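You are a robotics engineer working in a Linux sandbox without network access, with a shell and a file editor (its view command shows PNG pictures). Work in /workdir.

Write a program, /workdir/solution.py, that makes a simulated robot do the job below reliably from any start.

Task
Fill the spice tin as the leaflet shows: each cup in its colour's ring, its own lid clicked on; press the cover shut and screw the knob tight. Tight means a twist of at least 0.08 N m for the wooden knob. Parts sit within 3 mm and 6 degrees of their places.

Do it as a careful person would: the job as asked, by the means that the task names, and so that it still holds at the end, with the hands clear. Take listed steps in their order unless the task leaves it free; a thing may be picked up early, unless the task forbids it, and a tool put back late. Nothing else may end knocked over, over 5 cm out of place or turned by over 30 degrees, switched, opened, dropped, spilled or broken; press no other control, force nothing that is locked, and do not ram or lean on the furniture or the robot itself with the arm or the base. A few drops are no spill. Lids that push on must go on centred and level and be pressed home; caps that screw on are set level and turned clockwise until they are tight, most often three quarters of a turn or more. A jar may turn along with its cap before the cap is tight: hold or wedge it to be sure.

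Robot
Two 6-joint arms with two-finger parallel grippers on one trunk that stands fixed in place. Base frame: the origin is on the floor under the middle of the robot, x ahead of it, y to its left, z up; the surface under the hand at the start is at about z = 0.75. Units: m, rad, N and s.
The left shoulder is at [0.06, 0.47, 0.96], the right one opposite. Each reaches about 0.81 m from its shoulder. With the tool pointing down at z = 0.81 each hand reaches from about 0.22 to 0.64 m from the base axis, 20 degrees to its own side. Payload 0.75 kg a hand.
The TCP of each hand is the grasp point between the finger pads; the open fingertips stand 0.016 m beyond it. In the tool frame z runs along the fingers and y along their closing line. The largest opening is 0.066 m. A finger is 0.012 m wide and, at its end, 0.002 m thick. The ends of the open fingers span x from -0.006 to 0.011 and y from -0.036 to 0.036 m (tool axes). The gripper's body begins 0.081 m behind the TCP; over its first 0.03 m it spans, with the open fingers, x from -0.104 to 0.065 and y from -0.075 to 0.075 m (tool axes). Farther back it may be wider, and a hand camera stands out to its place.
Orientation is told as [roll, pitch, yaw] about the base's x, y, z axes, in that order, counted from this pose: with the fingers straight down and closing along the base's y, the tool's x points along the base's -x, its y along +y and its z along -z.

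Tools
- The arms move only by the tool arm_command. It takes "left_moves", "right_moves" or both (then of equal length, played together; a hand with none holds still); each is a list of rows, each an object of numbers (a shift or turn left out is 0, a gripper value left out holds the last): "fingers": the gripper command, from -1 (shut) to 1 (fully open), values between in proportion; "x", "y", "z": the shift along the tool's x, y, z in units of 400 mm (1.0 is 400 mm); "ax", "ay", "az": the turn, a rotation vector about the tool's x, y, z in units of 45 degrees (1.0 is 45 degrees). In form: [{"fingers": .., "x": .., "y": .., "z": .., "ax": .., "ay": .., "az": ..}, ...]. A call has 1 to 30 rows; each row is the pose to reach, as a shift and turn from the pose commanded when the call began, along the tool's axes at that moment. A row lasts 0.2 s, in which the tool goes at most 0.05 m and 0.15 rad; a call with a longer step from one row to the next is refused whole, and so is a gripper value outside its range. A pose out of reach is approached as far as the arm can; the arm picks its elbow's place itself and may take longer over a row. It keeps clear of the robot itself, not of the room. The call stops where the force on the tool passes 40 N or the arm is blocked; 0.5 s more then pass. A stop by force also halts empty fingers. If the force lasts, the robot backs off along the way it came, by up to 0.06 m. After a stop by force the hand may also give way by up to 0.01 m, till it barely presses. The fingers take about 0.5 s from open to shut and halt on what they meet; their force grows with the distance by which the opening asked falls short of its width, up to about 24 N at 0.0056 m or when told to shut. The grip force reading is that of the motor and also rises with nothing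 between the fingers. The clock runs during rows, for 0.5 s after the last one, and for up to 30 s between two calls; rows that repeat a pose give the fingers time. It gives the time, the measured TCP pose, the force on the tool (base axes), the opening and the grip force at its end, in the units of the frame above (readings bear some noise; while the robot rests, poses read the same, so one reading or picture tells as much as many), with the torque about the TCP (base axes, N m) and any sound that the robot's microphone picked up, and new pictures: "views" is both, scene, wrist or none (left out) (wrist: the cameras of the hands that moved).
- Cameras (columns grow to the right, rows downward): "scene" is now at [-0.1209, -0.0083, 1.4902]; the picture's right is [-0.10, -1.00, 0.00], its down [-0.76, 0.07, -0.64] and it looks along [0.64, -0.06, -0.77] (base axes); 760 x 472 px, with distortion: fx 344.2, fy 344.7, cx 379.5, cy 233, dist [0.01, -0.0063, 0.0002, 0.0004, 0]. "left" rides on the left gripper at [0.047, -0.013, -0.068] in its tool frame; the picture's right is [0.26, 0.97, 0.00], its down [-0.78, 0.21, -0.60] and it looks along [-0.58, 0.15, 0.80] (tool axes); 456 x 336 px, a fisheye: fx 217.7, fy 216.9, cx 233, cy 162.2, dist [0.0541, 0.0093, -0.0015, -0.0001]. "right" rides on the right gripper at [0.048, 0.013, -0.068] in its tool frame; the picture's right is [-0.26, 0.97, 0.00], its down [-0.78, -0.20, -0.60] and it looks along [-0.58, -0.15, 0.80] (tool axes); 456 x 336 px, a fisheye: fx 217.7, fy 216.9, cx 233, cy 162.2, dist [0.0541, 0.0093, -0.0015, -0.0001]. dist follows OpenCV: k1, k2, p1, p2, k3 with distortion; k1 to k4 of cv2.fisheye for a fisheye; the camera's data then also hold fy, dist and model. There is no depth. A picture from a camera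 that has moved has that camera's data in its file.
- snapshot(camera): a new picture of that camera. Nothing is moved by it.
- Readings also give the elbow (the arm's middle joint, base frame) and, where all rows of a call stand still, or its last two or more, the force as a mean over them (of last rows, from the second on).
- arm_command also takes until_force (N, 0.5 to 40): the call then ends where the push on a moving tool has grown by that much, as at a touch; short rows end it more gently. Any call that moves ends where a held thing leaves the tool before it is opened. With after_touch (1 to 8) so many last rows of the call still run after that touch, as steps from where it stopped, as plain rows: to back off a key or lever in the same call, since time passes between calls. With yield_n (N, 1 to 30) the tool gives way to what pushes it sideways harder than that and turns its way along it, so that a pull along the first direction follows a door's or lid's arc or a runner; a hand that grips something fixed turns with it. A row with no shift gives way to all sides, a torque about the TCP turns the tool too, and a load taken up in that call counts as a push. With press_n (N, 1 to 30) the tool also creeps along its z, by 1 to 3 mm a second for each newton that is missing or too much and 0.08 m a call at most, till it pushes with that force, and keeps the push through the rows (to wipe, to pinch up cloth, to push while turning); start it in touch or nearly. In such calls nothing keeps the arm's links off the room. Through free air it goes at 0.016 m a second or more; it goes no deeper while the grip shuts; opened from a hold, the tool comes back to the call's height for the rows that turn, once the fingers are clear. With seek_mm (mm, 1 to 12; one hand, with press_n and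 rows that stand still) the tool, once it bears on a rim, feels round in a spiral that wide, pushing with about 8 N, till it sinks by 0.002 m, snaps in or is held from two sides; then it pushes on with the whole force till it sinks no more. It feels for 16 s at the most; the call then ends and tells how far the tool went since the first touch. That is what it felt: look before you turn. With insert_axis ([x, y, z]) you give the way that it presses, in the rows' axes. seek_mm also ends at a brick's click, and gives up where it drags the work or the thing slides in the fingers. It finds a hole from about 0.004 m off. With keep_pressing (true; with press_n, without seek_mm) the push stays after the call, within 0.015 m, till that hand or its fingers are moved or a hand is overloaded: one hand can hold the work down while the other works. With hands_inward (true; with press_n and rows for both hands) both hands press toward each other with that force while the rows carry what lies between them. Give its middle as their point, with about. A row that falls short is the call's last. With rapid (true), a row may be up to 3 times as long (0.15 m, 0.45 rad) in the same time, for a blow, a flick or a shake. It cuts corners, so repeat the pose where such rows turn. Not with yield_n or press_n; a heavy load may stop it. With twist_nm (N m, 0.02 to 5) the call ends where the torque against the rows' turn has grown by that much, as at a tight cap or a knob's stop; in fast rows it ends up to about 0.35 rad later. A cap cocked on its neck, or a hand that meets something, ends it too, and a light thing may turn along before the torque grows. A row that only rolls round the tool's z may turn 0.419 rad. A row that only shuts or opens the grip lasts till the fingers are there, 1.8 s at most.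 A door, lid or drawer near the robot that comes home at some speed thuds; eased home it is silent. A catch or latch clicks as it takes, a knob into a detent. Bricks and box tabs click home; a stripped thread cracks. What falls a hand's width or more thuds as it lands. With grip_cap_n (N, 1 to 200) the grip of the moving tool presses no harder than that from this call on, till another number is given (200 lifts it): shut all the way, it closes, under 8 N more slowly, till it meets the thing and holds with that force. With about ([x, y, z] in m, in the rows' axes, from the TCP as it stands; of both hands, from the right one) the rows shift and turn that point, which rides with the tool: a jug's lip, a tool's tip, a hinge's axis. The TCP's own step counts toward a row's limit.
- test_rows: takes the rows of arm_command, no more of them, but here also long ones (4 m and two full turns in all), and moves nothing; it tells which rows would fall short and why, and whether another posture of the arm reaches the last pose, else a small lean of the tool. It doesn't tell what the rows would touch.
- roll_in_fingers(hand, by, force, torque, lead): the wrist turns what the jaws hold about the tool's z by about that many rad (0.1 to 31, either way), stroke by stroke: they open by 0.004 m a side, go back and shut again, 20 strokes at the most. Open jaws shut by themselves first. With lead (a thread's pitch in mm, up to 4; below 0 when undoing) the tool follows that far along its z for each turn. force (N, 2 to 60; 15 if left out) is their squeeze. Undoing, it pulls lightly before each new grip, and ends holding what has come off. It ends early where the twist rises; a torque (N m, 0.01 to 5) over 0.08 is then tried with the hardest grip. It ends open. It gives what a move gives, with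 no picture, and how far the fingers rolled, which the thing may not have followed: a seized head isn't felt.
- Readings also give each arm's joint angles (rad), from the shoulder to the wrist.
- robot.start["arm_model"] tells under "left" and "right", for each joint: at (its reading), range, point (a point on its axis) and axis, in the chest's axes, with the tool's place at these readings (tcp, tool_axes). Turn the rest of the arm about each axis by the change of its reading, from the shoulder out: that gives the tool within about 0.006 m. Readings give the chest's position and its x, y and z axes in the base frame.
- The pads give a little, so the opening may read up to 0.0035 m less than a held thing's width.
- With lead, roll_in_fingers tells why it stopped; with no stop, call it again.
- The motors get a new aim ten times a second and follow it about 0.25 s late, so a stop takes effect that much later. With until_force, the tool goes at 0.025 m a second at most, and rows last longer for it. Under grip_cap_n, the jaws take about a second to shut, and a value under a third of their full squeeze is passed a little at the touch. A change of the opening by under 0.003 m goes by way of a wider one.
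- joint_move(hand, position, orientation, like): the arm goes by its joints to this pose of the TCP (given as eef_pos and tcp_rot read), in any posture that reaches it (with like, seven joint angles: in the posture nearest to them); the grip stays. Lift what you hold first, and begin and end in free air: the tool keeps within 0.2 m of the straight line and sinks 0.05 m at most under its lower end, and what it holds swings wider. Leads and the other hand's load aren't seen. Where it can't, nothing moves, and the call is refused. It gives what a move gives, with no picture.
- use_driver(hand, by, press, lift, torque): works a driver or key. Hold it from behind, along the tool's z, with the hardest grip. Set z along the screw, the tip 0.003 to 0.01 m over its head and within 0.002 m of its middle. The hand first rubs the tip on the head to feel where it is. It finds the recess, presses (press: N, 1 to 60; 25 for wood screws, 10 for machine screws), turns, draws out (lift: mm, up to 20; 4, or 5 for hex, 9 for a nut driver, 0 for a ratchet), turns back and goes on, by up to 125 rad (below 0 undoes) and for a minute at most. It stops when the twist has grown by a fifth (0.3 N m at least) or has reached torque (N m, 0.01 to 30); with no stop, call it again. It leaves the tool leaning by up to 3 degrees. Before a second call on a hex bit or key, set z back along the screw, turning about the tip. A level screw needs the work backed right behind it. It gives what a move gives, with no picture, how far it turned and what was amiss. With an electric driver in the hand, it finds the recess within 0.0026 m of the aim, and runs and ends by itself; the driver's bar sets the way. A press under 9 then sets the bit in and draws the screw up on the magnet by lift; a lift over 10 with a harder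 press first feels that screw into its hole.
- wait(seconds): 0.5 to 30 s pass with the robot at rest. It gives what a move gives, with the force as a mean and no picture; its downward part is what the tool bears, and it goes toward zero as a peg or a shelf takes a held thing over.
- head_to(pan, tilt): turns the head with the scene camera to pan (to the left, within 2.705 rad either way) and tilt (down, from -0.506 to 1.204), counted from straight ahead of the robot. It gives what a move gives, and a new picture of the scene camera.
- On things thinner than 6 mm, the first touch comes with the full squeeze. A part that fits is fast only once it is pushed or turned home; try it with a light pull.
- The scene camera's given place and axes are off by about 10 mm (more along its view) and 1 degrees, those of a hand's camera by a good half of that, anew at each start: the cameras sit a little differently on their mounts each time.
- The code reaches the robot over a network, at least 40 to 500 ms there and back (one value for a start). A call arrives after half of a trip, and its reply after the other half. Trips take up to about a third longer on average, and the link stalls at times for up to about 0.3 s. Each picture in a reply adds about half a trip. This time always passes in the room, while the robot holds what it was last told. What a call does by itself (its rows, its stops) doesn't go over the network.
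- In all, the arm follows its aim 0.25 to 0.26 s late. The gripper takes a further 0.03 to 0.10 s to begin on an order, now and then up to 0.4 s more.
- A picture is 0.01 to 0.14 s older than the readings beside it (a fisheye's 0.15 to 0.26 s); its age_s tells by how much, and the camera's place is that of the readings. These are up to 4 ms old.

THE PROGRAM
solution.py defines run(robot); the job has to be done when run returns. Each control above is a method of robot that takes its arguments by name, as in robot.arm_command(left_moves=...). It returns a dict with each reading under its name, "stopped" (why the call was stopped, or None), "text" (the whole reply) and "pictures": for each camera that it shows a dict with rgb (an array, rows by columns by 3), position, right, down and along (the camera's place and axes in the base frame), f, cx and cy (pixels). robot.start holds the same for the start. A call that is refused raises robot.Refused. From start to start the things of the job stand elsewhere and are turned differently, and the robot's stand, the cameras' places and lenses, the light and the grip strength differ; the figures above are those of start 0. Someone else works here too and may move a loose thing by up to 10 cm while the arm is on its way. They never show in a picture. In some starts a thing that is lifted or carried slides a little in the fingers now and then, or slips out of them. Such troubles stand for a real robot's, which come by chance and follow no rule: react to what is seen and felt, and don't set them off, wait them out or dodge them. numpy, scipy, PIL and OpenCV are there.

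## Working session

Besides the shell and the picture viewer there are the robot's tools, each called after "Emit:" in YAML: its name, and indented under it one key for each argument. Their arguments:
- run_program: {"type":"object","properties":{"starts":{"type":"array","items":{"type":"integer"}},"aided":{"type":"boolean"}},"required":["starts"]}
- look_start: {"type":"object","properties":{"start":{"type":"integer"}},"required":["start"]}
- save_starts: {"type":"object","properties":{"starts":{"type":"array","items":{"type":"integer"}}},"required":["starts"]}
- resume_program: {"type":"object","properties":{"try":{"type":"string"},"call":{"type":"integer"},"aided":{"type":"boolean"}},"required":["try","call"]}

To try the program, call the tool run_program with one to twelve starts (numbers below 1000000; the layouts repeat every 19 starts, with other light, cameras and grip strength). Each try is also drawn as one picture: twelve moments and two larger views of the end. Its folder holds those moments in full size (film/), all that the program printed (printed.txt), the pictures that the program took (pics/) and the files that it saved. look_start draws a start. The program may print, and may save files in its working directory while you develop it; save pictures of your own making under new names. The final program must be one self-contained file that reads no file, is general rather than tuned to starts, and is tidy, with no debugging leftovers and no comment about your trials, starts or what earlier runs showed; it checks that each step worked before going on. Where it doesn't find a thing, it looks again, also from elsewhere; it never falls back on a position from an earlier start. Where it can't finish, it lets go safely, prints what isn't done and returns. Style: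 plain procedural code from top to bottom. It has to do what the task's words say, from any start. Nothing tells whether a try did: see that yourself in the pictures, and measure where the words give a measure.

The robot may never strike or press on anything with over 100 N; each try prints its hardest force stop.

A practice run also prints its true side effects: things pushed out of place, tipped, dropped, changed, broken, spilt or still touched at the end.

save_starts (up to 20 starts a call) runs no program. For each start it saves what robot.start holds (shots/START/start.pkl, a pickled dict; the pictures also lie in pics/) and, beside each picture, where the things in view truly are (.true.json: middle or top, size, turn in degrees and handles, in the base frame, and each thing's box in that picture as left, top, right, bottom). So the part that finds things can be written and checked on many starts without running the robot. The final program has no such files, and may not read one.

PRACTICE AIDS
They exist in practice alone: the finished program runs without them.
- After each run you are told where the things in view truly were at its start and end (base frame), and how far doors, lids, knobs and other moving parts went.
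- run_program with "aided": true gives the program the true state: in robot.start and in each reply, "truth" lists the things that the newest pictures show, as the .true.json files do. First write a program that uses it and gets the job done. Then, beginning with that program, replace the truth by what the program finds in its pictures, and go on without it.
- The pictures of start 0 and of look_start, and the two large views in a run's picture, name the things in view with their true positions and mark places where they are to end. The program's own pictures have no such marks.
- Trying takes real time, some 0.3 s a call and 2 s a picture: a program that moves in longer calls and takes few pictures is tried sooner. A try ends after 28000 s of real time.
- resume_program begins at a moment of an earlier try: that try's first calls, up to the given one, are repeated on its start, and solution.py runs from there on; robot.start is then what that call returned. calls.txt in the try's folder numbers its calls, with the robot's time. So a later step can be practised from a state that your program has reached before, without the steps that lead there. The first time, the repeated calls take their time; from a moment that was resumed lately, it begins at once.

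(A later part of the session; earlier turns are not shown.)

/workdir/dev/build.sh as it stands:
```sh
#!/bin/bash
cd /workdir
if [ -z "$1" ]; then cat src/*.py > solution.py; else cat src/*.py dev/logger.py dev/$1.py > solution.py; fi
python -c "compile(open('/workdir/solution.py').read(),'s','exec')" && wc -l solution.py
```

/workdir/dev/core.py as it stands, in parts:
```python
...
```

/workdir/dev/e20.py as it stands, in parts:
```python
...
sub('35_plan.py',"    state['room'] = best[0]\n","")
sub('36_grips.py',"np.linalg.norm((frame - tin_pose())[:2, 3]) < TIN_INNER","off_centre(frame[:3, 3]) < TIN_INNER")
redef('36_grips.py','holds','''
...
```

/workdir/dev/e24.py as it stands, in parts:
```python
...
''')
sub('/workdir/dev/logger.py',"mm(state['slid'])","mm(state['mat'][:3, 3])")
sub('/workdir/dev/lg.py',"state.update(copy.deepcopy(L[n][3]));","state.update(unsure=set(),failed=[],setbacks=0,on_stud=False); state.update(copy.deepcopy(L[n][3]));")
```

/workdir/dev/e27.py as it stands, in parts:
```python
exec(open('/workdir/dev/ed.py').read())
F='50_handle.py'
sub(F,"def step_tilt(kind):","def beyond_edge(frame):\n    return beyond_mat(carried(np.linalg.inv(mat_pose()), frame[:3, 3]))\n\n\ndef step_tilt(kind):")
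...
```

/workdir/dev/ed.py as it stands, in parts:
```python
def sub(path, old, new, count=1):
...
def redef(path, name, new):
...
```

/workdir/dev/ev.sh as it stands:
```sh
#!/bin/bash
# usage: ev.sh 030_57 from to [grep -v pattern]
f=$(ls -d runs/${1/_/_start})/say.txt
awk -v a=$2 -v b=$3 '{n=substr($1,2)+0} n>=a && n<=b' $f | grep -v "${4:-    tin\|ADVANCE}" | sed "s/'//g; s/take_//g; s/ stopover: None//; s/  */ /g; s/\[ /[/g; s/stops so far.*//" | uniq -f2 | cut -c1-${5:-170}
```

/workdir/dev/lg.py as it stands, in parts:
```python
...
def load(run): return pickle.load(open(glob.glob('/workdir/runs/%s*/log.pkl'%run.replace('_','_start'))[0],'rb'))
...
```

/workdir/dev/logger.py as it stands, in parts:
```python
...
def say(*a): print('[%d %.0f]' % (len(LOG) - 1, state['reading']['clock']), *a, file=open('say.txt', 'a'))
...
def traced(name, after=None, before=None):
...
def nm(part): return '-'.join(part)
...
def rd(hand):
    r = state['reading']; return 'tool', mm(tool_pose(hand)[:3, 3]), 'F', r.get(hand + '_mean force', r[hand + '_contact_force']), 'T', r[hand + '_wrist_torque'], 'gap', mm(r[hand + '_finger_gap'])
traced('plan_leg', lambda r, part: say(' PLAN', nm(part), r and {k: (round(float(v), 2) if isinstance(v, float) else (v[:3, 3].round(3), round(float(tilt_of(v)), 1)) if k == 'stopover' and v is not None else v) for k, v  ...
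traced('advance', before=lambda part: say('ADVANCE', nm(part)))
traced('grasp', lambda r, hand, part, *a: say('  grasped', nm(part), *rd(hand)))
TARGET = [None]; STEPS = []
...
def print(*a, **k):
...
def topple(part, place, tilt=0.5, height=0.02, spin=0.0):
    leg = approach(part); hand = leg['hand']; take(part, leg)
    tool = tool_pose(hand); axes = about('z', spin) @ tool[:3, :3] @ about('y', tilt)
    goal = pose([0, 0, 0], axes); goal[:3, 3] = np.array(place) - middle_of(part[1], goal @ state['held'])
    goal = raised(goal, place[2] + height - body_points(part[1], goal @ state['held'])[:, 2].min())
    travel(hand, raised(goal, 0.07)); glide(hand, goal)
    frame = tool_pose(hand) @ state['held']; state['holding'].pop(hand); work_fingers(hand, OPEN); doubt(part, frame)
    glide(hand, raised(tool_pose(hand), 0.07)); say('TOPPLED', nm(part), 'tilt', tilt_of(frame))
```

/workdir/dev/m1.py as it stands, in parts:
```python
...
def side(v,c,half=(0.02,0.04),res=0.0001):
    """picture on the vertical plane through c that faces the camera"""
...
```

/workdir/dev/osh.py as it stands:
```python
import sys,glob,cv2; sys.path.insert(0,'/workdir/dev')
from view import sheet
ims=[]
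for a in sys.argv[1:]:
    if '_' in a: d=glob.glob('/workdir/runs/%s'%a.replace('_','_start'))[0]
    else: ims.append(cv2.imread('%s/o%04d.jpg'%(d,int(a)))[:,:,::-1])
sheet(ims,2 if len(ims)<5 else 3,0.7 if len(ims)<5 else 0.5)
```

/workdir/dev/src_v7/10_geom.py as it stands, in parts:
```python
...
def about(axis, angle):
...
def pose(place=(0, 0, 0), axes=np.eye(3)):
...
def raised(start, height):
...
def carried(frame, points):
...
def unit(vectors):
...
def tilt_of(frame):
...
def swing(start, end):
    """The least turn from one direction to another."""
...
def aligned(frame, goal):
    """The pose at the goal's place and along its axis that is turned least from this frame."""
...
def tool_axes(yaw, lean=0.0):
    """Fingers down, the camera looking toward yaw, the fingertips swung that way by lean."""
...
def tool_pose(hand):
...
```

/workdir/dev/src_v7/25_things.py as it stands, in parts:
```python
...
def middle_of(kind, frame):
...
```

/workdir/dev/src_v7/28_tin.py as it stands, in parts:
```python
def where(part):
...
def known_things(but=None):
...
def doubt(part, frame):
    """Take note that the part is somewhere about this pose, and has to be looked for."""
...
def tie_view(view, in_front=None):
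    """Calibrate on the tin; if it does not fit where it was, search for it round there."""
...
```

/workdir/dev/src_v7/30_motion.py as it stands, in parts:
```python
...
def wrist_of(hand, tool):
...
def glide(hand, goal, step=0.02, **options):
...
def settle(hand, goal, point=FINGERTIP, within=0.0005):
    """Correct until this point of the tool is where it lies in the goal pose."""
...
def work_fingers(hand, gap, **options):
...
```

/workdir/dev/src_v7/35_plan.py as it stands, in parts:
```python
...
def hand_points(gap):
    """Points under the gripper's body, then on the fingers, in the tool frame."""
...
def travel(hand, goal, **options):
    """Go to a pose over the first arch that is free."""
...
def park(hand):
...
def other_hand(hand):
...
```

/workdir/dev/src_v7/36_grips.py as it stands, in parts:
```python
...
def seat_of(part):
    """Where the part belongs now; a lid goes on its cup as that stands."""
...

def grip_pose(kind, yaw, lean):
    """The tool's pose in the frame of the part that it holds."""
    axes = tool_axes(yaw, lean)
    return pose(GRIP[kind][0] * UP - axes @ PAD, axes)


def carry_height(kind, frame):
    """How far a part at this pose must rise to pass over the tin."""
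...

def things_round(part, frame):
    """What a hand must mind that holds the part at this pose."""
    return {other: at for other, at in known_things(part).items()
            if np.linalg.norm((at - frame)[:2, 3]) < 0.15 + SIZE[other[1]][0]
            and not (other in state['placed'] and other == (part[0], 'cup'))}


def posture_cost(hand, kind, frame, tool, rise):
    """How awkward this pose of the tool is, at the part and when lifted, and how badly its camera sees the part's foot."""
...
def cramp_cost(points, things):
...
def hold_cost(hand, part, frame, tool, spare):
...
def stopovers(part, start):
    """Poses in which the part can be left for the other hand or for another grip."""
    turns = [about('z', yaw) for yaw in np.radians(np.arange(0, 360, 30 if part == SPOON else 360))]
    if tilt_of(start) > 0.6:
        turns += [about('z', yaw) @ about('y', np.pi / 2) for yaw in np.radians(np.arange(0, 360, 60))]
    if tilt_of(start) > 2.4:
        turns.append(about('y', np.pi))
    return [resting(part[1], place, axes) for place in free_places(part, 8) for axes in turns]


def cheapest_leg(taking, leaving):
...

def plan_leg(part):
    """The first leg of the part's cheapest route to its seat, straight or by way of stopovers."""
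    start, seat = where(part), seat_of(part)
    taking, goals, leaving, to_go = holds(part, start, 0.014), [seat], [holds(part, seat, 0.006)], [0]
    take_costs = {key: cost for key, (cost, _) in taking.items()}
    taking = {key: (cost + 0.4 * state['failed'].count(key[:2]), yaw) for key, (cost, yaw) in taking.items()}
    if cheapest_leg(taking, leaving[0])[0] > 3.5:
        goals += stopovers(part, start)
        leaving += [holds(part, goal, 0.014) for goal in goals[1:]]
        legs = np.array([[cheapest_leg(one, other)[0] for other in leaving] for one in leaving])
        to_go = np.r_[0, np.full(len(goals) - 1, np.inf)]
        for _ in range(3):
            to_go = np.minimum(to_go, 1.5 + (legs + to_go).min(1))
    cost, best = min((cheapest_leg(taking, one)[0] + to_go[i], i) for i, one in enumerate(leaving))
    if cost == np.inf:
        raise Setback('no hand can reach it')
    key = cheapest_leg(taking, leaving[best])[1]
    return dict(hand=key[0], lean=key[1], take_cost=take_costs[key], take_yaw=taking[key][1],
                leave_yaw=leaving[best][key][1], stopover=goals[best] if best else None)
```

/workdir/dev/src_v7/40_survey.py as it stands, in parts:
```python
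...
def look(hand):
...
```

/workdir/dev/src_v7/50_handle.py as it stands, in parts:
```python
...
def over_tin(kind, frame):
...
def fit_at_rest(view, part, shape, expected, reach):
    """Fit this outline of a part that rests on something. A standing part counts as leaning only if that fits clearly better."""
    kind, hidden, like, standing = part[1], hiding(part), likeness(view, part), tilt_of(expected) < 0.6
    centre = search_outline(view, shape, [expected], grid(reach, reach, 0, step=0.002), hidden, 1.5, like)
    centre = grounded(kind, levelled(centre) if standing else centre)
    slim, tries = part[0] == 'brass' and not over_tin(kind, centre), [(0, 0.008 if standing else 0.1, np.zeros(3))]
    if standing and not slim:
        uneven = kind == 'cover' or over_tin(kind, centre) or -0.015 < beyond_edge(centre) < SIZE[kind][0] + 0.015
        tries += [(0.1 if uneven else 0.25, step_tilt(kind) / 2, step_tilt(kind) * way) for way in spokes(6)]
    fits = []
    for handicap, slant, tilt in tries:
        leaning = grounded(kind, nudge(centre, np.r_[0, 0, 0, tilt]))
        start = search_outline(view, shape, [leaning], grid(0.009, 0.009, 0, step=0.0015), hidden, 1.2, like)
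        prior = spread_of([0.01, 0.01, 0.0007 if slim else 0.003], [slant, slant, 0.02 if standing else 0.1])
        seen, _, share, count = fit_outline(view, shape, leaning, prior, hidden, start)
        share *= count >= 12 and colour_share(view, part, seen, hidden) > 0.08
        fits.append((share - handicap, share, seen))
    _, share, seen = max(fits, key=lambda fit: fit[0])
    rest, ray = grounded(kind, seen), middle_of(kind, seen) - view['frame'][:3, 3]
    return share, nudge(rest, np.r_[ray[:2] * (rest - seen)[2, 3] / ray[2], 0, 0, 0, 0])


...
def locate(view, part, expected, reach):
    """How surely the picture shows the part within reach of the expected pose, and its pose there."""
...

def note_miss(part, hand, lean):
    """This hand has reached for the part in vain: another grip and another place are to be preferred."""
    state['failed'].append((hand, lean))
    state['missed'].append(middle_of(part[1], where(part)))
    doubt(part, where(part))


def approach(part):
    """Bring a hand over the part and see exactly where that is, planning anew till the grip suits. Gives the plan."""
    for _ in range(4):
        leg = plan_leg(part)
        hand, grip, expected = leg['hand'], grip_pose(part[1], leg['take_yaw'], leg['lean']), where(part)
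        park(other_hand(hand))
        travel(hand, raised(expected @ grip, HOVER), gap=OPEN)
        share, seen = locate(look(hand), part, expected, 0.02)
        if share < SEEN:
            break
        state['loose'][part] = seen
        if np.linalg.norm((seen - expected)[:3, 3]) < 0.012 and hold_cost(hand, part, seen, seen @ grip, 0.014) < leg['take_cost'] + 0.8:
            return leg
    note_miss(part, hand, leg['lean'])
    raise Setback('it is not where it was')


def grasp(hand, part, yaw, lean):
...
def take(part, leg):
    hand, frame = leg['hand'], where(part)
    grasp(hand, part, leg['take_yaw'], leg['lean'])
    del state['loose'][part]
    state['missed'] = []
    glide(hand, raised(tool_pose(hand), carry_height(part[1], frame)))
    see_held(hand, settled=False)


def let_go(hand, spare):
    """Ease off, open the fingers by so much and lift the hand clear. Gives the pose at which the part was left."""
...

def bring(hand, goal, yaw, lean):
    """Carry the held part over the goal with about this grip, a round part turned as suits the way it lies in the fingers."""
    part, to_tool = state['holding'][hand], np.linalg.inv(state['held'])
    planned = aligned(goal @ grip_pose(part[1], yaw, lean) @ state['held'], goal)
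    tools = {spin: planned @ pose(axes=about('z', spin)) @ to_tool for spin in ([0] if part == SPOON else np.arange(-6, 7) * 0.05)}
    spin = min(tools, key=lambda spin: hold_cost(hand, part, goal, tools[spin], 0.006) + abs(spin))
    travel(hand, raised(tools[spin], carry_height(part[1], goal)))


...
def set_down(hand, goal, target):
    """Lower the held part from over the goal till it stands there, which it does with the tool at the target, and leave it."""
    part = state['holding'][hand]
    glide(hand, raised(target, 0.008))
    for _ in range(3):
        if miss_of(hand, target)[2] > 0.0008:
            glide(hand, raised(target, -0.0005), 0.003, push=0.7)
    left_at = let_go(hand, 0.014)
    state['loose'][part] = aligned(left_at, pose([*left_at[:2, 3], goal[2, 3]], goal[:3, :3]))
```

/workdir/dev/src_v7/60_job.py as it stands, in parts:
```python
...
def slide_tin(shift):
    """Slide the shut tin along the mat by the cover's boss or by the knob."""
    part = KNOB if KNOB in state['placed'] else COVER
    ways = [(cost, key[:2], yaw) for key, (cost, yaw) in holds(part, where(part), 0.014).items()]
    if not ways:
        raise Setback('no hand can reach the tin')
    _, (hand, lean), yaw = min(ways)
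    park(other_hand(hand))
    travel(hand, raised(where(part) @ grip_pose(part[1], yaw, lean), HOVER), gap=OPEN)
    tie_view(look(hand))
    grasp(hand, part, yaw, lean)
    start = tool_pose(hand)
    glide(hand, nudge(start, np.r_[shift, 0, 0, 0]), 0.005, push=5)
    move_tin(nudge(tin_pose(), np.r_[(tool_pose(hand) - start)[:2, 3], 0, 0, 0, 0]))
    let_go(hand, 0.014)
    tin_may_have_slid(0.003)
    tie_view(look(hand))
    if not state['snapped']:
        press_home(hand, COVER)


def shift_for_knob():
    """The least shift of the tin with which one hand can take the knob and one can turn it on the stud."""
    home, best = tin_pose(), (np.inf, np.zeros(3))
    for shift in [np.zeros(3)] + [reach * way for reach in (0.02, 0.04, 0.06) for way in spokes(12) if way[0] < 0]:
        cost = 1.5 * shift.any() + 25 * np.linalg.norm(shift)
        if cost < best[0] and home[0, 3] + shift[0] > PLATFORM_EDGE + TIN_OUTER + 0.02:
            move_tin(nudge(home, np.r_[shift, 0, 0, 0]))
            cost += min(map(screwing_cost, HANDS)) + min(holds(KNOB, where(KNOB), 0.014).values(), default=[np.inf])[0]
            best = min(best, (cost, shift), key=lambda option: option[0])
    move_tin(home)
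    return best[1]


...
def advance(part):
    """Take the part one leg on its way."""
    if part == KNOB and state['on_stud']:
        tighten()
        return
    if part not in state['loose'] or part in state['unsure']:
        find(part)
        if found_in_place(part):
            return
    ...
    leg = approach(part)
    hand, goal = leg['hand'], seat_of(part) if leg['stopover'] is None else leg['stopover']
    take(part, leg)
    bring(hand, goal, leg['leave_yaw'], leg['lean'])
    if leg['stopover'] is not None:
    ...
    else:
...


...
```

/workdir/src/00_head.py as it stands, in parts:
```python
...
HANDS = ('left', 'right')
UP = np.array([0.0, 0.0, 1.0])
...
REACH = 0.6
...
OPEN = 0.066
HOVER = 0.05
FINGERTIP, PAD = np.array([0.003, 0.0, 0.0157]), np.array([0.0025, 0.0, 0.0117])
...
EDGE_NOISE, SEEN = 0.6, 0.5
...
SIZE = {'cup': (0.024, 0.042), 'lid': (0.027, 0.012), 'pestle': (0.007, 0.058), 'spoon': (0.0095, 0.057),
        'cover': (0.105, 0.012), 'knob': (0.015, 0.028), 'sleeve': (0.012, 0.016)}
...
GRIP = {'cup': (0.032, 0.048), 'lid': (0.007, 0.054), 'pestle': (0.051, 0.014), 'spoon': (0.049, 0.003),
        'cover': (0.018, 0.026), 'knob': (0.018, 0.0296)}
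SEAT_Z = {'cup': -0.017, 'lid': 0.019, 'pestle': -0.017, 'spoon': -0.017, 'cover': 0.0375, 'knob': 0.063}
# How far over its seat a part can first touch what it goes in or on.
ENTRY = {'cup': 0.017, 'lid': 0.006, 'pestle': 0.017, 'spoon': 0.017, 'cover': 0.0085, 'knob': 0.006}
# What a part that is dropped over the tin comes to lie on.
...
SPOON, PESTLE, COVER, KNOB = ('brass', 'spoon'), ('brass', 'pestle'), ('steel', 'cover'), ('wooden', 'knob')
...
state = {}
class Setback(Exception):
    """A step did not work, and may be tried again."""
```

View /workdir/pics/a.png

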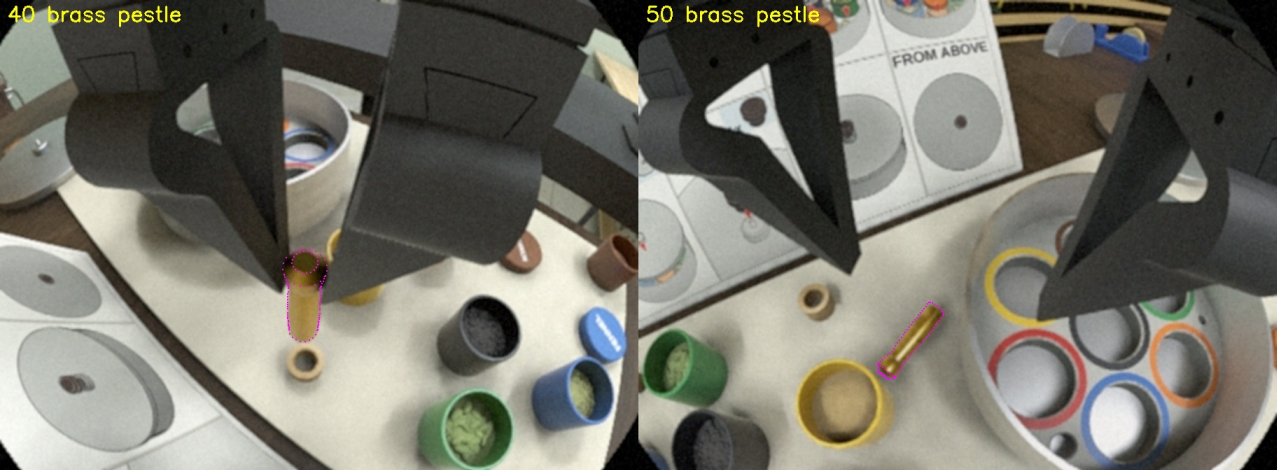

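```bash
cd /workdir; cp -r src dev/src_v8; cat > /tmp/e.py <<'EOF'
exec(open('/workdir/dev/ed.py').read())
sub('00_head','''        'cover': (0.018, 0.026), 'knob': (0.018, 0.0296)}
''','''        'cover': (0.018, 0.026), 'knob': (0.018, 0.0296)}
# The same for the low grip by which a part that has fallen over can be picked up.
LOW_GRIP = {'pestle': (0.018, 0.0134), 'spoon': (0.013, 0.0072)}
''')
redef('36_grips','grip_pose','''
def grip_pose(kind, yaw, lean, low=False):
    """The tool's pose in the frame of the part that it holds. In the low grip the fingertips end short of its far side."""
    (height, width), axes = (LOW_GRIP if low else GRIP)[kind], tool_axes(yaw, lean)
    short = max(0, 0.001 + 0.004 * abs(np.sin(lean)) + 0.005 * abs(np.cos(lean)) - width / 2) * low
    return pose(height * UP - axes @ PAD - short * np.sign(lean) * about('z', yaw)[:, 0], axes)
''')
redef('36_grips','holds','''
def holds(part, frame, spare, low=False):
    """The cheapest way to hold the part at this pose, as cost and grip pose, for each grip that a hand can keep on the way.

    Such a grip is a hand, a lean toward the part's axis, low or not and, for the spoon, the side that faces the camera."""
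    kind, things, result = part[1], things_round(part, frame), {}
    points, rise = hand_points(min(OPEN, GRIP[kind][1] + spare)), carry_height(kind, frame)
    yaws = np.radians(np.arange(-180, 180, 180 if part == SPOON else 7.5) + 90 * low)
    spins = np.array([pose(axes=about('z', yaw)) for yaw in yaws])
    for lean in np.r_[-23:-7, 8:24] / 10 if low else np.arange(-31, 32) / 10:
        grips = spins @ grip_pose(kind, 0, lean, low)
        tools = frame @ grips
        fit = (tools[:, 2, 2] < -0.52) & (tools[:, 2, 0] < 0.72) & (np.abs(tools[:, 2, 1]) < 0.35)
        for hand in HANDS:
            within = np.flatnonzero(fit & (np.linalg.norm(wrist_of(hand, tools), axis=1) < REACH))
            for cost, i in sorted((posture_cost(hand, kind, frame, tools[i], rise), i) for i in within):
                key = hand, lean, low, i if part == SPOON else 0
                least = result.get(key, (np.inf,))[0]
                if cost < least and (cost := cost + cramp_cost(carried(tools[i], points), things)) < least:
                    result[key] = (cost, grips[i])
    return result


def holds_on_table(part, frame):
    fallen = part[1] in LOW_GRIP and tilt_of(where(part)) > 0.6
    return {**holds(part, frame, 0.014), **(holds(part, frame, 0.014, low=True) if fallen else {})}
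''')
sub('36_grips',"""        turns += [about('z', yaw) @ about('y', np.pi / 2) for yaw in np.radians(np.arange(0, 360, 60))]""",
"""        turns += [about('z', yaw) @ about('y', np.pi / 2) @ about('z', np.pi / 2) for yaw in np.radians(np.arange(0, 360, 60))]""")
redef('36_grips','plan_leg','''
def plan_leg(part):
    """The first leg of the part's cheapest route to its seat, straight or by way of stopovers."""
    start, seat = where(part), seat_of(part)
    ways, goals, leaving, to_go = holds_on_table(part, start), [seat], [holds(part, seat, 0.006)], [0]
    taking = {key: (cost + 0.4 * state['failed'].count(key[:2]), grip) for key, (cost, grip) in ways.items()}
    if taking and cheapest_leg(taking, leaving[0])[0] > 3.5:
        goals += stopovers(part, start)
        leaving += [holds_on_table(part, goal) for goal in goals[1:]]
        legs = np.array([[cheapest_leg(one, other)[0] for other in leaving] for one in leaving])
        to_go = np.r_[0, np.full(len(goals) - 1, np.inf)]
        for _ in range(3):
            to_go = np.minimum(to_go, 1.5 + (legs + to_go).min(1))
    cost, best = min((cheapest_leg(taking, one)[0] + to_go[i], i) for i, one in enumerate(leaving))
    if cost == np.inf:
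        raise Setback('no hand can reach it')
    key = cheapest_leg(taking, leaving[best])[1]
    return dict(key=key, cost=ways[key][0], taking=ways[key][1], leaving=leaving[best][key][1], stopover=goals[best] if best else None)
''')
redef('50_handle','note_miss','''
def note_miss(part, key):
    """A hand has reached for the part in vain with this grip: another grip and another place are to be preferred."""
    state['failed'].append(key[:2])
    state['missed'].append(middle_of(part[1], where(part)))
    doubt(part, where(part))
''')
redef('50_handle','approach','''
def approach(part):
    """Bring a hand over the part and see exactly where that is, planning anew till the grip suits. Gives the plan."""
    for _ in range(4):
        leg = plan_leg(part)
        hand, grip, expected = leg['key'][0], leg['taking'], where(part)
        park(other_hand(hand))
        travel(hand, raised(expected @ grip, HOVER), gap=OPEN)
        share, seen = locate(look(hand), part, expected, 0.02)
        if share < SEEN:
            break
        state['loose'][part] = seen
        if np.linalg.norm((seen - expected)[:3, 3]) < 0.012 and hold_cost(hand, part, seen, seen @ grip, 0.014) < leg['cost'] + 0.8:
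            return leg
    note_miss(part, leg['key'])
    raise Setback('it is not where it was')
''')
redef('50_handle','grasp','''
def grasp(part, key, grip):
    """Go down from over the part, shut the fingers on it and check that they hold it."""
    (hand, _, low, _), frame = key, where(part)
    tool, width = frame @ grip, (LOW_GRIP if low else GRIP)[part[1]][1]
    if glide(hand, raised(tool, 0.025), gap=min(OPEN, width + 0.014)) and glide(hand, tool, 0.01):
        settle(hand, tool, within=0.0015)
    held = np.linalg.inv(tool_pose(hand)) @ frame
    arrived = np.linalg.norm(carried(held @ grip, PAD) - PAD) < 0.004
    if not arrived or not max(0.0008, width - 0.005) < work_fingers(hand, 0) < width + 0.0025:
        note_miss(part, key)
        raise Setback('the fingers did not get hold of it')
    state['held'] = pose(held[:3, 3] * [1, 0, 1], swing(held[:3, 2], unit(held[:3, 2] * [1, 0, 1])) @ held[:3, :3])
    state['holding'][hand], state['bumped'] = part, False
''')
sub('50_handle','''    hand, frame = leg['hand'], where(part)
    grasp(hand, part, leg['take_yaw'], leg['lean'])''','''    hand, frame = leg['key'][0], where(part)
    grasp(part, leg['key'], leg['taking'])''')
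sub('50_handle','def bring(hand, goal, yaw, lean):','def bring(hand, goal, grip):')
sub('50_handle',"aligned(goal @ grip_pose(part[1], yaw, lean) @ state['held'], goal)","aligned(goal @ grip @ state['held'], goal)")
sub('50_handle',"""    left_at = let_go(hand, 0.014)
    state['loose']""","""    left_at = let_go(hand, 0.03 if part == SPOON else 0.014)
    state['loose']""")
sub('60_job','''    ways = [(cost, key[:2], yaw) for key, (cost, yaw) in holds(part, where(part), 0.014).items()]
    if not ways:
        raise Setback('no hand can reach the tin')
    _, (hand, lean), yaw = min(ways)
    park(other_hand(hand))
    travel(hand, raised(where(part) @ grip_pose(part[1], yaw, lean), HOVER), gap=OPEN)
    tie_view(look(hand))
    grasp(hand, part, yaw, lean)
''','''    ways = holds(part, where(part), 0.014)
    if not ways:
        raise Setback('no hand can reach the tin')
    key = min(ways, key=lambda key: ways[key][0])
    hand, grip = key[0], ways[key][1]
    park(other_hand(hand))
    travel(hand, raised(where(part) @ grip, HOVER), gap=OPEN)
    tie_view(look(hand))
    grasp(part, key, grip)
''')
sub('60_job',"min(holds(KNOB, where(KNOB), 0.014).values(), default=[np.inf])[0]","min((way[0] for way in holds(KNOB, where(KNOB), 0.014).values()), default=np.inf)")
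sub('60_job',"hand, goal = leg['hand'], seat_of","hand, goal = leg['key'][0], seat_of")
sub('60_job',"bring(hand, goal, leg['leave_yaw'], leg['lean'])","bring(hand, goal, leg['leaving'])")
p='/workdir/dev/logger.py'
sub(p,"""r and {k: (round(float(v), 2) if isinstance(v, float) else (v[:3, 3].round(3), round(float(tilt_of(v)), 1)) if k == 'stopover' and v is not None else v) for k, v in r.items()}""",
"""*r['key'], '%.2f' % r['cost'], *(() if r['stopover'] is None else ('stopover', r['stopover'][:3, 3].round(3), '%.1f' % tilt_of(r['stopover'])))""")
sub(p,"traced('grasp', lambda r, hand, part, *a: say('  grasped', nm(part), *rd(hand)))","traced('grasp', lambda r, part, key, *a: say('  grasped', nm(part), *rd(key[0])))")
sub(p,"hand = leg['hand']; take","hand = leg['key'][0]; take")
EOF
python /tmp/e.py; grep -n "take_yaw\|leave_yaw\|leg\['hand'\]\|leg\['lean'\]" src/*.py dev/logger.py; dev/res.sh 039_start393 50 "rest(PESTLE)
topple(SPOON, [0.34, 0.1, 0.758], 0.5, 0.015)
rest(SPOON)" 1500; python - <<'EOF'
exec(open('/workdir/dev/lg.py').read())
L=load('039_393'); print(L[51][3]['loose'][PESTLE], L[51][3]['unsure'])
EOF
```

```text
2066 solution.py
[[-0.8914  0.0097 -0.4531  0.4807]
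 [-0.4532 -0.0192  0.8912  0.0822]
 [-0.      0.9998  0.0216  0.764 ]
 [ 0.      0.      0.      1.    ]] {('wooden', 'knob')}
```

Emit:
resume_program:
  try: "039_start393"
  call: 50

```text
start 393: the program ran to its end; ended at 660 s after 202 calls; force stops 3, the hardest at 46 N; side effects: none; picture: runs/040_start393/film.png
truly, at the start (base frame, m): green spice cup middle [0.503, 0.269, 0.779], turned -88.0 degrees; brown spice cup middle [0.274, 0.371, 0.779], turned 166.0 degrees; yellow spice cup middle [0.442, 0.148, 0.779], turned -120.0 degrees; red spice cup middle [0.28, 0.16, 0.779], turned -90.0 degrees; blue spice cup middle [0.44, 0.34, 0.779], turned -90.0 degrees; orange spice cup middle [0.371, 0.18, 0.779], turned 90.0 degrees; black spice cup middle [0.44, 0.25, 0.779], turned -90.0 degrees; brass spice spoon middle [0.52, 0.34, 0.786], turned -90.0 degrees; brass pestle middle [0.52, 0.16, 0.787], turned -90.0 degrees; green cup lid middle [0.384, -0.225, 0.764], turned 38.0 degrees; brown cup lid middle [0.32, 0.261, 0.764], turned 30.0 degrees; yellow cup lid middle [0.352, -0.419, 0.764], turned 141.0 degrees; red cup lid middle [0.302, -0.307, 0.764], turned -99.0 degrees; blue cup lid middle [0.357, 0.374, 0.764], turned -118.0 degrees; orange cup lid middle [0.265, -0.17, 0.764], turned 135.0 degrees; black cup lid middle [0.52, 0.429, 0.761], turned -94.0 degrees
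truly, at the end (base frame, m): green spice cup middle [0.504, 0.269, 0.779], turned -88.0 degrees; brown spice cup middle [0.274, 0.371, 0.779], turned 166.0 degrees; yellow spice cup middle [0.438, 0.16, 0.779], turned -114.0 degrees; red spice cup middle [0.28, 0.158, 0.779], turned -89.0 degrees; blue spice cup middle [0.44, 0.34, 0.779], turned -90.0 degrees; orange spice cup middle [0.371, 0.18, 0.779], turned 90.0 degrees; black spice cup middle [0.457, 0.26, 0.779], turned -88.0 degrees; brass spice spoon middle [0.52, 0.34, 0.786], turned -90.0 degrees; brass pestle middle [0.339, -0.17, 0.787], turned -117.0 degrees; green cup lid middle [0.385, -0.225, 0.764], turned 38.0 degrees; brown cup lid middle [0.32, 0.261, 0.764], turned 30.0 degrees; yellow cup lid middle [0.353, -0.419, 0.764], turned 141.0 degrees; red cup lid middle [0.302, -0.307, 0.764], turned -99.0 degrees; blue cup lid middle [0.357, 0.374, 0.764], turned -118.0 degrees; orange cup lid middle [0.265, -0.17, 0.764], turned 135.0 degrees; black cup lid middle [0.52, 0.429, 0.761], turned -94.0 degrees
brass pestle: the fingers did not get hold of it
brass pestle: the fingers did not get hold of it
brass pestle: it is not where it was
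brass pestle: it is not where it was
brass pestle: the fingers did not get hold of it
brass pestle: the fingers did not get hold of it
SETBACK gave up on the brass pestle
```

```bash
cd /workdir; dev/ev.sh 040_393 50 205 "    tin\|ADVANCE\|guesses" 190
```

```text
[50 124] PLAN brass-pestle left -1.4 True 0 6.53 stopover [0.228 0.221 0.764] 1.6
[51 134] travel left [0.474 0.098 0.826] room 2.1 err [1.7 -0.4 9.1 -8.1 -6.5 0.6]
[52 134] locate brass-pestle True 0.95 0.95 moved [0.1 1. 0.2] tilt [-426.3 904.6]
[53 134] ! arm_command stopped in row 3 (left hand): the force on the tool passed its limit at 40 N (the readings are from after the stop); the commanded pose is now the measured one
[53 136] PRINT brass pestle: the fingers did not get hold of it
[58 144] travel left [0.442 0.122 0.882] room 47.7 err [-2.1 -0.8 -1.8 -0.3 4.3 -13.2]
[60 149] travel left [0.442 0.097 0.882] room 44.7 err [-1.6 0.4 -0.6 8.9 3.9 -3.5]
[62 155] travel left [0.462 0.138 0.882] room 44.9 err [-3.1 -1.8 -2. -2.5 0.6 -2.5]
[63 155] EXAMINED brass-pestle [0.468 0.109 0.786] True 0.73 [0.48 0.082 0.764] tilt 1.55
[63 155] PLAN brass-pestle left 1.6 True 0 7.03 stopover [0.228 0.221 0.764] 1.6
[65 176] travel left [0.473 0.101 0.826] room -4.5 err [0.1 4.7 2.7 5.2 8.7 3.6]
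[66 176] locate brass-pestle True 0.78 0.78 moved [1.9 -2.2 1.9] tilt [-432.7 901. ]
[73 186] grasped brass-pestle tool [468.8 92.6 776.9] F [3.15, -1.86, -0.47] T [-0.03, 0.05, -0.03] gap 12.8
[75 188] in hand brass-pestle KEPT 0.55/0.48 18 slid [-3.4 -0.4 0.4 -0.5 3.6 -16.2] near [-0.6 -0.5 -0.7 -2.2 -2.3 -12. ] gap 12.8
[75 188] held seat [95.9 39.3 74.3] tilt [-527.7 849.4]
[76 194] travel left [0.247 0.221 0.853] room 15.3 err [0.1 -1.9 1.3 -5. 0.4 -9.2]
[77 194] in hand brass-pestle KEPT 0.48/0.35 16 slid [-2.1 -0.1 1.2 -0.1 3. 0.3] gap 12.8
[77 194] held seat [-161.8 154.4 82.6] tilt [995.5 95. ]
[84 206] set down tool [245.9 220. 824.9] F [-1.1, 0.9, -5.0] T [-0.04, -0.06, 0.04] gap 27.7
[84 206] PLAN brass-pestle left 1.0 False 0 2.40 stopover [0.306 0.09 0.757] 0.0
[85 217] travel left [0.289 0.219 0.823] room 12.3 err [-1.4 0.4 0.9 -1.7 -7.5 0.4]
[86 217] locate brass-pestle True 0.80 0.80 moved [1.5 1. 4. ] tilt [997.4 -0.1]
[91 223] ! arm_command stopped in row 2 (left hand): the force on the tool passed its limit at 46 N (the readings are from after the stop); the commanded pose is now the measured one
[91 224] PRINT brass pestle: the fingers did not get hold of it
[96 233] travel left [0.236 0.237 0.882] room 31.3 err [1.2 1.1 2.1 1.1 2.3 6.5]
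[98 238] travel left [0.232 0.212 0.882] room 39.5 err [-0.7 0.2 0.1 -1.6 -6.7 -3.8]
[100 244] travel left [0.258 0.249 0.882] room 42.6 err [-1.4 -1.9 0.2 0.6 -1. -3.6]
[101 244] EXAMINED brass-pestle [0.26 0.22 0.786] True 0.70 [0.231 0.222 0.768] tilt 1.65
[101 244] PLAN brass-pestle left 1.0 False 0 2.56 stopover [0.306 0.09 0.757] 0.0
[102 259] travel left [0.291 0.218 0.822] room 14.4 err [-2. 1.9 -2.1 4.1 4.5 -7. ]
[103 259] locate brass-pestle True 0.76 0.76 moved [-0.7 -1.9 2.6] tilt [991.4 -33.8]
[106 264] grasped brass-pestle tool [292.1 217.2 771.9] F [-2.78, 2.68, 2.49] T [0.03, 0.14, 0.06] gap 13.0
[108 266] in hand brass-pestle KEPT 0.56/0.63 42 slid [-4.6 1.3 8.5 -3.3 -17.8 5.6] near [-4.6 2.6 8.4 -35.3 -4.9 23.5] gap 13.0
[108 266] held seat [-161.5 158.3 77.6] tilt [992.4 32.3]
[109 272] travel left [0.29 0.081 0.897] room 16.2 err [-1.2 -0.5 -1.2 -3.2 10.9 10. ]
[110 272] in hand brass-pestle KEPT 0.51/0.35 37 slid [-2.1 0.5 3.8 -4.8 -6.8 8.4] gap 13.0
[110 272] held seat [-72.3 32.4 73.9] tilt [8.9 4.6]
[117 284] set down tool [290.2 75. 869.6] F [0.4, 2.4, -3.9] T [-0.1, -0.05, -0.07] gap 28.0
[117 284] PLAN brass-pestle right 0.4 False 0 0.31
[118 291] travel left [0.32 0.47 1. ] room 31.2 err [0.1 0.4 -1.1 -3.5 1.6 -6.8]
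[119 297] travel right [0.304 0.085 0.87 ] room 31.9 err [-2.1 0.1 -0.6 -0.9 0.6 0.4]
[120 297] locate brass-pestle False 0.34 0.34 moved [-26.2 -17.8 0. ] tilt [0.1 -0.4]
[120 297] PRINT brass pestle: it is not where it was
[125 309] travel right [0.32 -0.47 1. ] room 44.5 err [-3.5 0.2 -0.3 -0.3 5.9 -0.8]
[126 314] travel left [0.284 0.106 0.881] room 62.0 err [-0.8 2.9 -2.2 5.5 2. 7.1]
[128 318] travel left [0.277 0.082 0.881] room 49.3 err [0.8 -0.7 0.4 -2.6 -1. 6.4]
[130 324] travel left [0.307 0.116 0.882] room 47.4 err [0.2 -2.5 1.2 -4.4 -2.6 -2.1]
[131 324] EXAMINED brass-pestle [0.306 0.087 0.786] True 0.73 [0.306 0.083 0.767] tilt 1.62
[131 324] PLAN brass-pestle right -0.8 True 0 1.48 stopover [0.342 -0.17 0.757] 0.0
[132 340] travel left [0.32 0.47 1. ] room 71.2 err [-1.3 -0.3 -2.2 1.6 8.4 -0.2]
[134 350] travel right [0.282 0.075 0.827] room 5.3 err [-1.3 -0.3 -1.9 -2.4 2. 4. ]
[135 350] locate brass-pestle True 0.52 0.52 moved [-11.1 -4.9 1.3] tilt [-930.8 -357.3]
[135 350] PLAN brass-pestle right -1.6 False 0 0.27 stopover [0.237 -0.224 0.764] 1.6
[136 362] travel right [0.249 0.061 0.826] room 9.9 err [-1.6 0.5 -0.4 -5.6 -7.6 -1.4]
[137 362] locate brass-pestle True 0.68 0.68 moved [11.2 3.8 0.5] tilt [-944. -318.8]
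[140 367] grasped brass-pestle tool [260.1 66.8 778. ] F [1.68, 4.26, 5.61] T [-0.17, 0.12, 0.02] gap 13.0
[142 369] in hand brass-pestle KEPT 0.81/0.75 42 slid [-0.5 0.7 0.2 -0.1 5.3 -8.6] near [-0.9 0.5 1. -0.4 1.2 -7.3] gap 13.0
[142 369] held seat [-69.3 25.1 81.9] tilt [-901.1 -425.5]
[143 376] travel right [0.261 -0.266 0.857] room 21.3 err [-0.2 1.6 0.3 1.1 -2.9 -9.3]
[144 376] in hand brass-pestle KEPT 0.73/0.64 37 slid [0.5 1.1 -0.3 0.4 9.7 -17.4] gap 13.0
[144 376] held seat [-106.1 -283.4 81.6] tilt [579.8 -814.7]
[151 388] set down tool [260.9 -263.9 830.5] F [-0.3, 0.2, -5.3] T [0.07, -0.07, -0.02] gap 28.0
[151 388] PLAN brass-pestle right 0.8 False 0 2.96
[153 404] travel right [0.268 -0.275 0.821] room 20.5 err [1. -1.8 -1.3 2.7 -6.4 -8.6]
[154 404] locate brass-pestle True 0.79 0.79 moved [1.5 1.7 4.5] tilt [472.2 -877.5]
[154 404] PLAN brass-pestle right 0.9 True 0 2.07 stopover [0.341 -0.17 0.757] 0.0
[155 413] travel right [0.252 -0.245 0.825] room 37.4 err [1. -1.9 -0.9 -3.8 3.4 -10. ]
[156 413] locate brass-pestle True 0.80 0.80 moved [0.1 -0.5 3.1] tilt [478.3 -866.7]
[159 419] grasped brass-pestle tool [252.2 -246.2 776.8] F [-3.2, -2.27, 5.65] T [-0.13, 0.02, 0.01] gap 12.6
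[161 420] in hand brass-pestle KEPT 0.60/0.60 34 slid [-5.2 0.1 3.7 -6.8 2. 8.7] near [-5.1 0.1 3.7 -10.4 -0.6 6.1] gap 12.6
[161 420] held seat [-103.5 -283.1 81.5] tilt [555.9 -818.6]
[163 430] travel right [0.345 -0.185 0.861] room 36.9 err [1.9 0.1 1.2 -2. 1.7 -1. ]
[164 430] in hand brass-pestle KEPT 0.55/0.40 30 slid [-0.1 -0.8 -0.6 12.9 0.5 -10.9] gap 12.6
[164 430] held seat [-7.3 -220.3 75.2] tilt [3.1 4.1]
[171 442] set down tool [345.4 -181.6 833.9] F [4.2, 3.5, -5.8] T [0.0, -0.15, -0.06] gap 27.6
[171 442] PLAN brass-pestle right 0.5 False 0 0.41
[172 446] travel right [0.343 -0.171 0.87 ] room 21.9 err [0.9 -1.2 -0.4 -3.5 -0.9 -5.4]
[173 446] locate brass-pestle False 0.17 0.17 moved [0.7 -8.8 0.2] tilt [-0.7 0.2]
[173 446] PRINT brass pestle: it is not where it was
[178 457] travel right [0.317 -0.186 0.885] room 37.3 err [0.6 -0.5 1. 3.8 0.1 -6.3]
[180 462] travel right [0.34 -0.199 0.885] room 61.3 err [-0.2 1.1 1.1 0.1 -0.4 -1.2]
[182 468] travel right [0.312 -0.159 0.885] room 47.4 err [0.6 -0.9 0.1 0.6 -1. -3.2]
[183 468] EXAMINED brass-pestle [0.343 -0.168 0.786] True 0.75 [0.345 -0.171 0.766] tilt 1.60
[183 468] PLAN brass-pestle right -1.6 True 0 0.18 stopover [0.236 -0.214 0.764] 1.6
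[184 482] travel right [0.338 -0.185 0.827] room 37.4 err [0.8 -0.2 1.8 1.6 -5.1 -3. ]
[185 482] locate brass-pestle True 0.75 0.75 moved [-1.1 -2. 7.3] tilt [-421.5 -892.8]
[188 487] grasped brass-pestle tool [336.4 -188.1 781.8] F [1.22, 2.05, 4.43] T [-0.08, 0.11, -0.02] gap 12.4
[190 489] in hand brass-pestle KEPT 0.44/0.48 31 slid [-1.6 0.6 1.3 0.4 1.4 -21. ] near [-1.3 0.1 1.6 0.6 0.5 -8.7] gap 12.4
[190 489] held seat [-5.9 -221.9 87.7] tilt [-313.4 -936.9]
[191 493] travel right [0.244 -0.229 0.856] room 32.1 err [1. 1.1 -0.5 5.5 3. -4.3]
[192 493] in hand brass-pestle KEPT 0.53/0.51 39 slid [-0.1 0.7 0.5 0.1 1.6 -19. ] gap 12.4
[192 493] held seat [-107.3 -273.6 81.4] tilt [585.2 -810.9]
[199 505] set down tool [245.2 -225.9 831.7] F [0.0, 0.8, -3.3] T [0.0, 0.05, -0.05] gap 27.6
[199 505] PLAN brass-pestle right 0.8 False 0 2.74
[201 521] travel right [0.268 -0.266 0.821] room 11.2 err [0.4 -0.4 -1.1 -1.8 -9.1 -0.9]
[202 521] locate brass-pestle True 0.75 0.75 moved [0.2 0.9 2.4] tilt [482.3 -874.7]
[205 525] ! arm_command stopped in row 2 (right hand): the force on the tool passed its limit at 45 N (the readings are from after the stop); the commanded pose is now the measured one
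[205 526] PRINT brass pestle: the fingers did not get hold of it
```

```bash
cd /workdir; python dev/osh.py 040_393 103 108 110 156 161 164 173 185 190
```

```text
(no output)
```

View /workdir/pics/a.png

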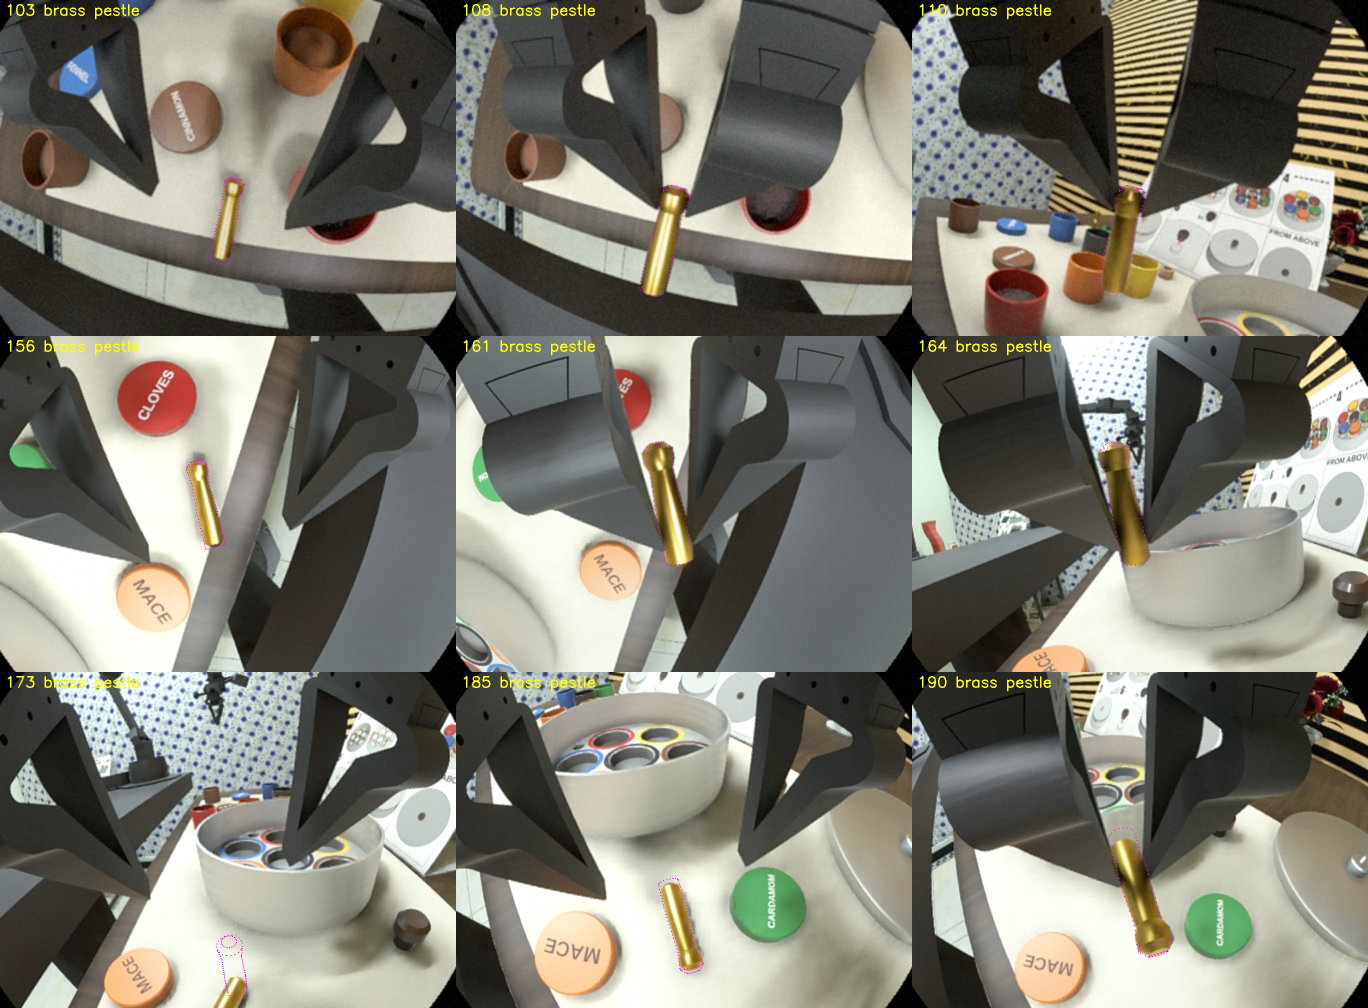

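```bash
cd /workdir; cat > /tmp/e.py <<'EOF'
exec(open('/workdir/dev/ed.py').read())
sub('50_handle',"""    slim, tries = part[0] == 'brass' and not over_tin(kind, centre), [(0, 0.008 if standing else 0.1, np.zeros(3))]
""","""    slim = part[0] == 'brass' and not over_tin(kind, centre)
    tries = [(0, 0.008 if standing or slim else 0.1, np.zeros(3))]
""")
redef('36_grips','things_round','''
def things_round(part, frame):
    """What a hand must mind that holds the part at this pose."""
    gripped = carried(frame, GRIP[part[1]][0] * UP)
    return {other: at for other, at in known_things(part).items()
            if np.linalg.norm((at[:3, 3] - gripped)[:2]) < 0.19 + SIZE[other[1]][0]
            and not (other in state['placed'] and other == (part[0], 'cup'))}
''')
EOF
python /tmp/e.py; dev/res.sh 038_start393 32 "topple(PESTLE, [0.30, 0.075, 0.758], 0.5, 0.015, 0.3)
rest(PESTLE)
topple(SPOON, [0.34, 0.1, 0.758], 0.5, 0.015)
rest(SPOON)" 1500
```

```text
2069 solution.py
```

Emit:
resume_program:
  try: "038_start393"
  call: 32

```text
start 393: the program ran to its end; ended at 1584 s after 509 calls; force stops 4, the hardest at 43 N; side effects: none; picture: runs/041_start393/film.png
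truly, at the start (base frame, m): green spice cup middle [0.503, 0.269, 0.779], turned -88.0 degrees; brown spice cup middle [0.274, 0.371, 0.779], turned 166.0 degrees; yellow spice cup middle [0.442, 0.148, 0.779], turned -120.0 degrees; red spice cup middle [0.28, 0.16, 0.779], turned -90.0 degrees; blue spice cup middle [0.44, 0.34, 0.779], turned -90.0 degrees; orange spice cup middle [0.371, 0.18, 0.779], turned 90.0 degrees; black spice cup middle [0.44, 0.25, 0.779], turned -90.0 degrees; brass spice spoon middle [0.52, 0.34, 0.786], turned -90.0 degrees; brass pestle middle [0.52, 0.16, 0.787], turned -90.0 degrees; green cup lid middle [0.384, -0.225, 0.764], turned 38.0 degrees; brown cup lid middle [0.32, 0.261, 0.764], turned 30.0 degrees; yellow cup lid middle [0.352, -0.419, 0.764], turned 141.0 degrees; red cup lid middle [0.302, -0.307, 0.764], turned -99.0 degrees; blue cup lid middle [0.357, 0.374, 0.764], turned -118.0 degrees; orange cup lid middle [0.265, -0.17, 0.764], turned 135.0 degrees; black cup lid middle [0.52, 0.429, 0.761], turned -94.0 degrees
truly, at the end (base frame, m): green spice cup middle [0.503, 0.269, 0.779], turned -88.0 degrees; brown spice cup middle [0.274, 0.371, 0.779], turned 166.0 degrees; yellow spice cup middle [0.442, 0.148, 0.779], turned -120.0 degrees; red spice cup middle [0.28, 0.16, 0.779], turned -90.0 degrees; blue spice cup middle [0.44, 0.34, 0.779], turned -90.0 degrees; orange spice cup middle [0.371, 0.18, 0.779], turned 90.0 degrees; black spice cup middle [0.44, 0.25, 0.779], turned -90.0 degrees; brass spice spoon middle [0.324, 0.084, 0.761], turned 132.0 degrees; brass pestle middle [0.356, 0.047, 0.778], turned 122.0 degrees; green cup lid middle [0.384, -0.225, 0.764], turned 38.0 degrees; brown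 cup lid middle [0.32, 0.261, 0.764], turned 30.0 degrees; yellow cup lid middle [0.352, -0.419, 0.764], turned 141.0 degrees; red cup lid middle [0.302, -0.307, 0.764], turned -99.0 degrees; blue cup lid middle [0.357, 0.374, 0.764], turned -118.0 degrees; orange cup lid middle [0.265, -0.17, 0.764], turned 135.0 degrees; black cup lid middle [0.52, 0.429, 0.761], turned -94.0 degrees
brass pestle: the fingers did not get hold of it
brass spoon: the fingers did not get hold of it
brass spoon: the fingers did not get hold of it
brass spoon: it is not where it was
brass spoon: the fingers did not get hold of it
brass spoon: the fingers did not get hold of it
brass spoon: the fingers did not get hold of it
brass spoon: the fingers did not get hold of it
brass spoon: the fingers did not get hold of it
brass spoon: it is not where it was
```

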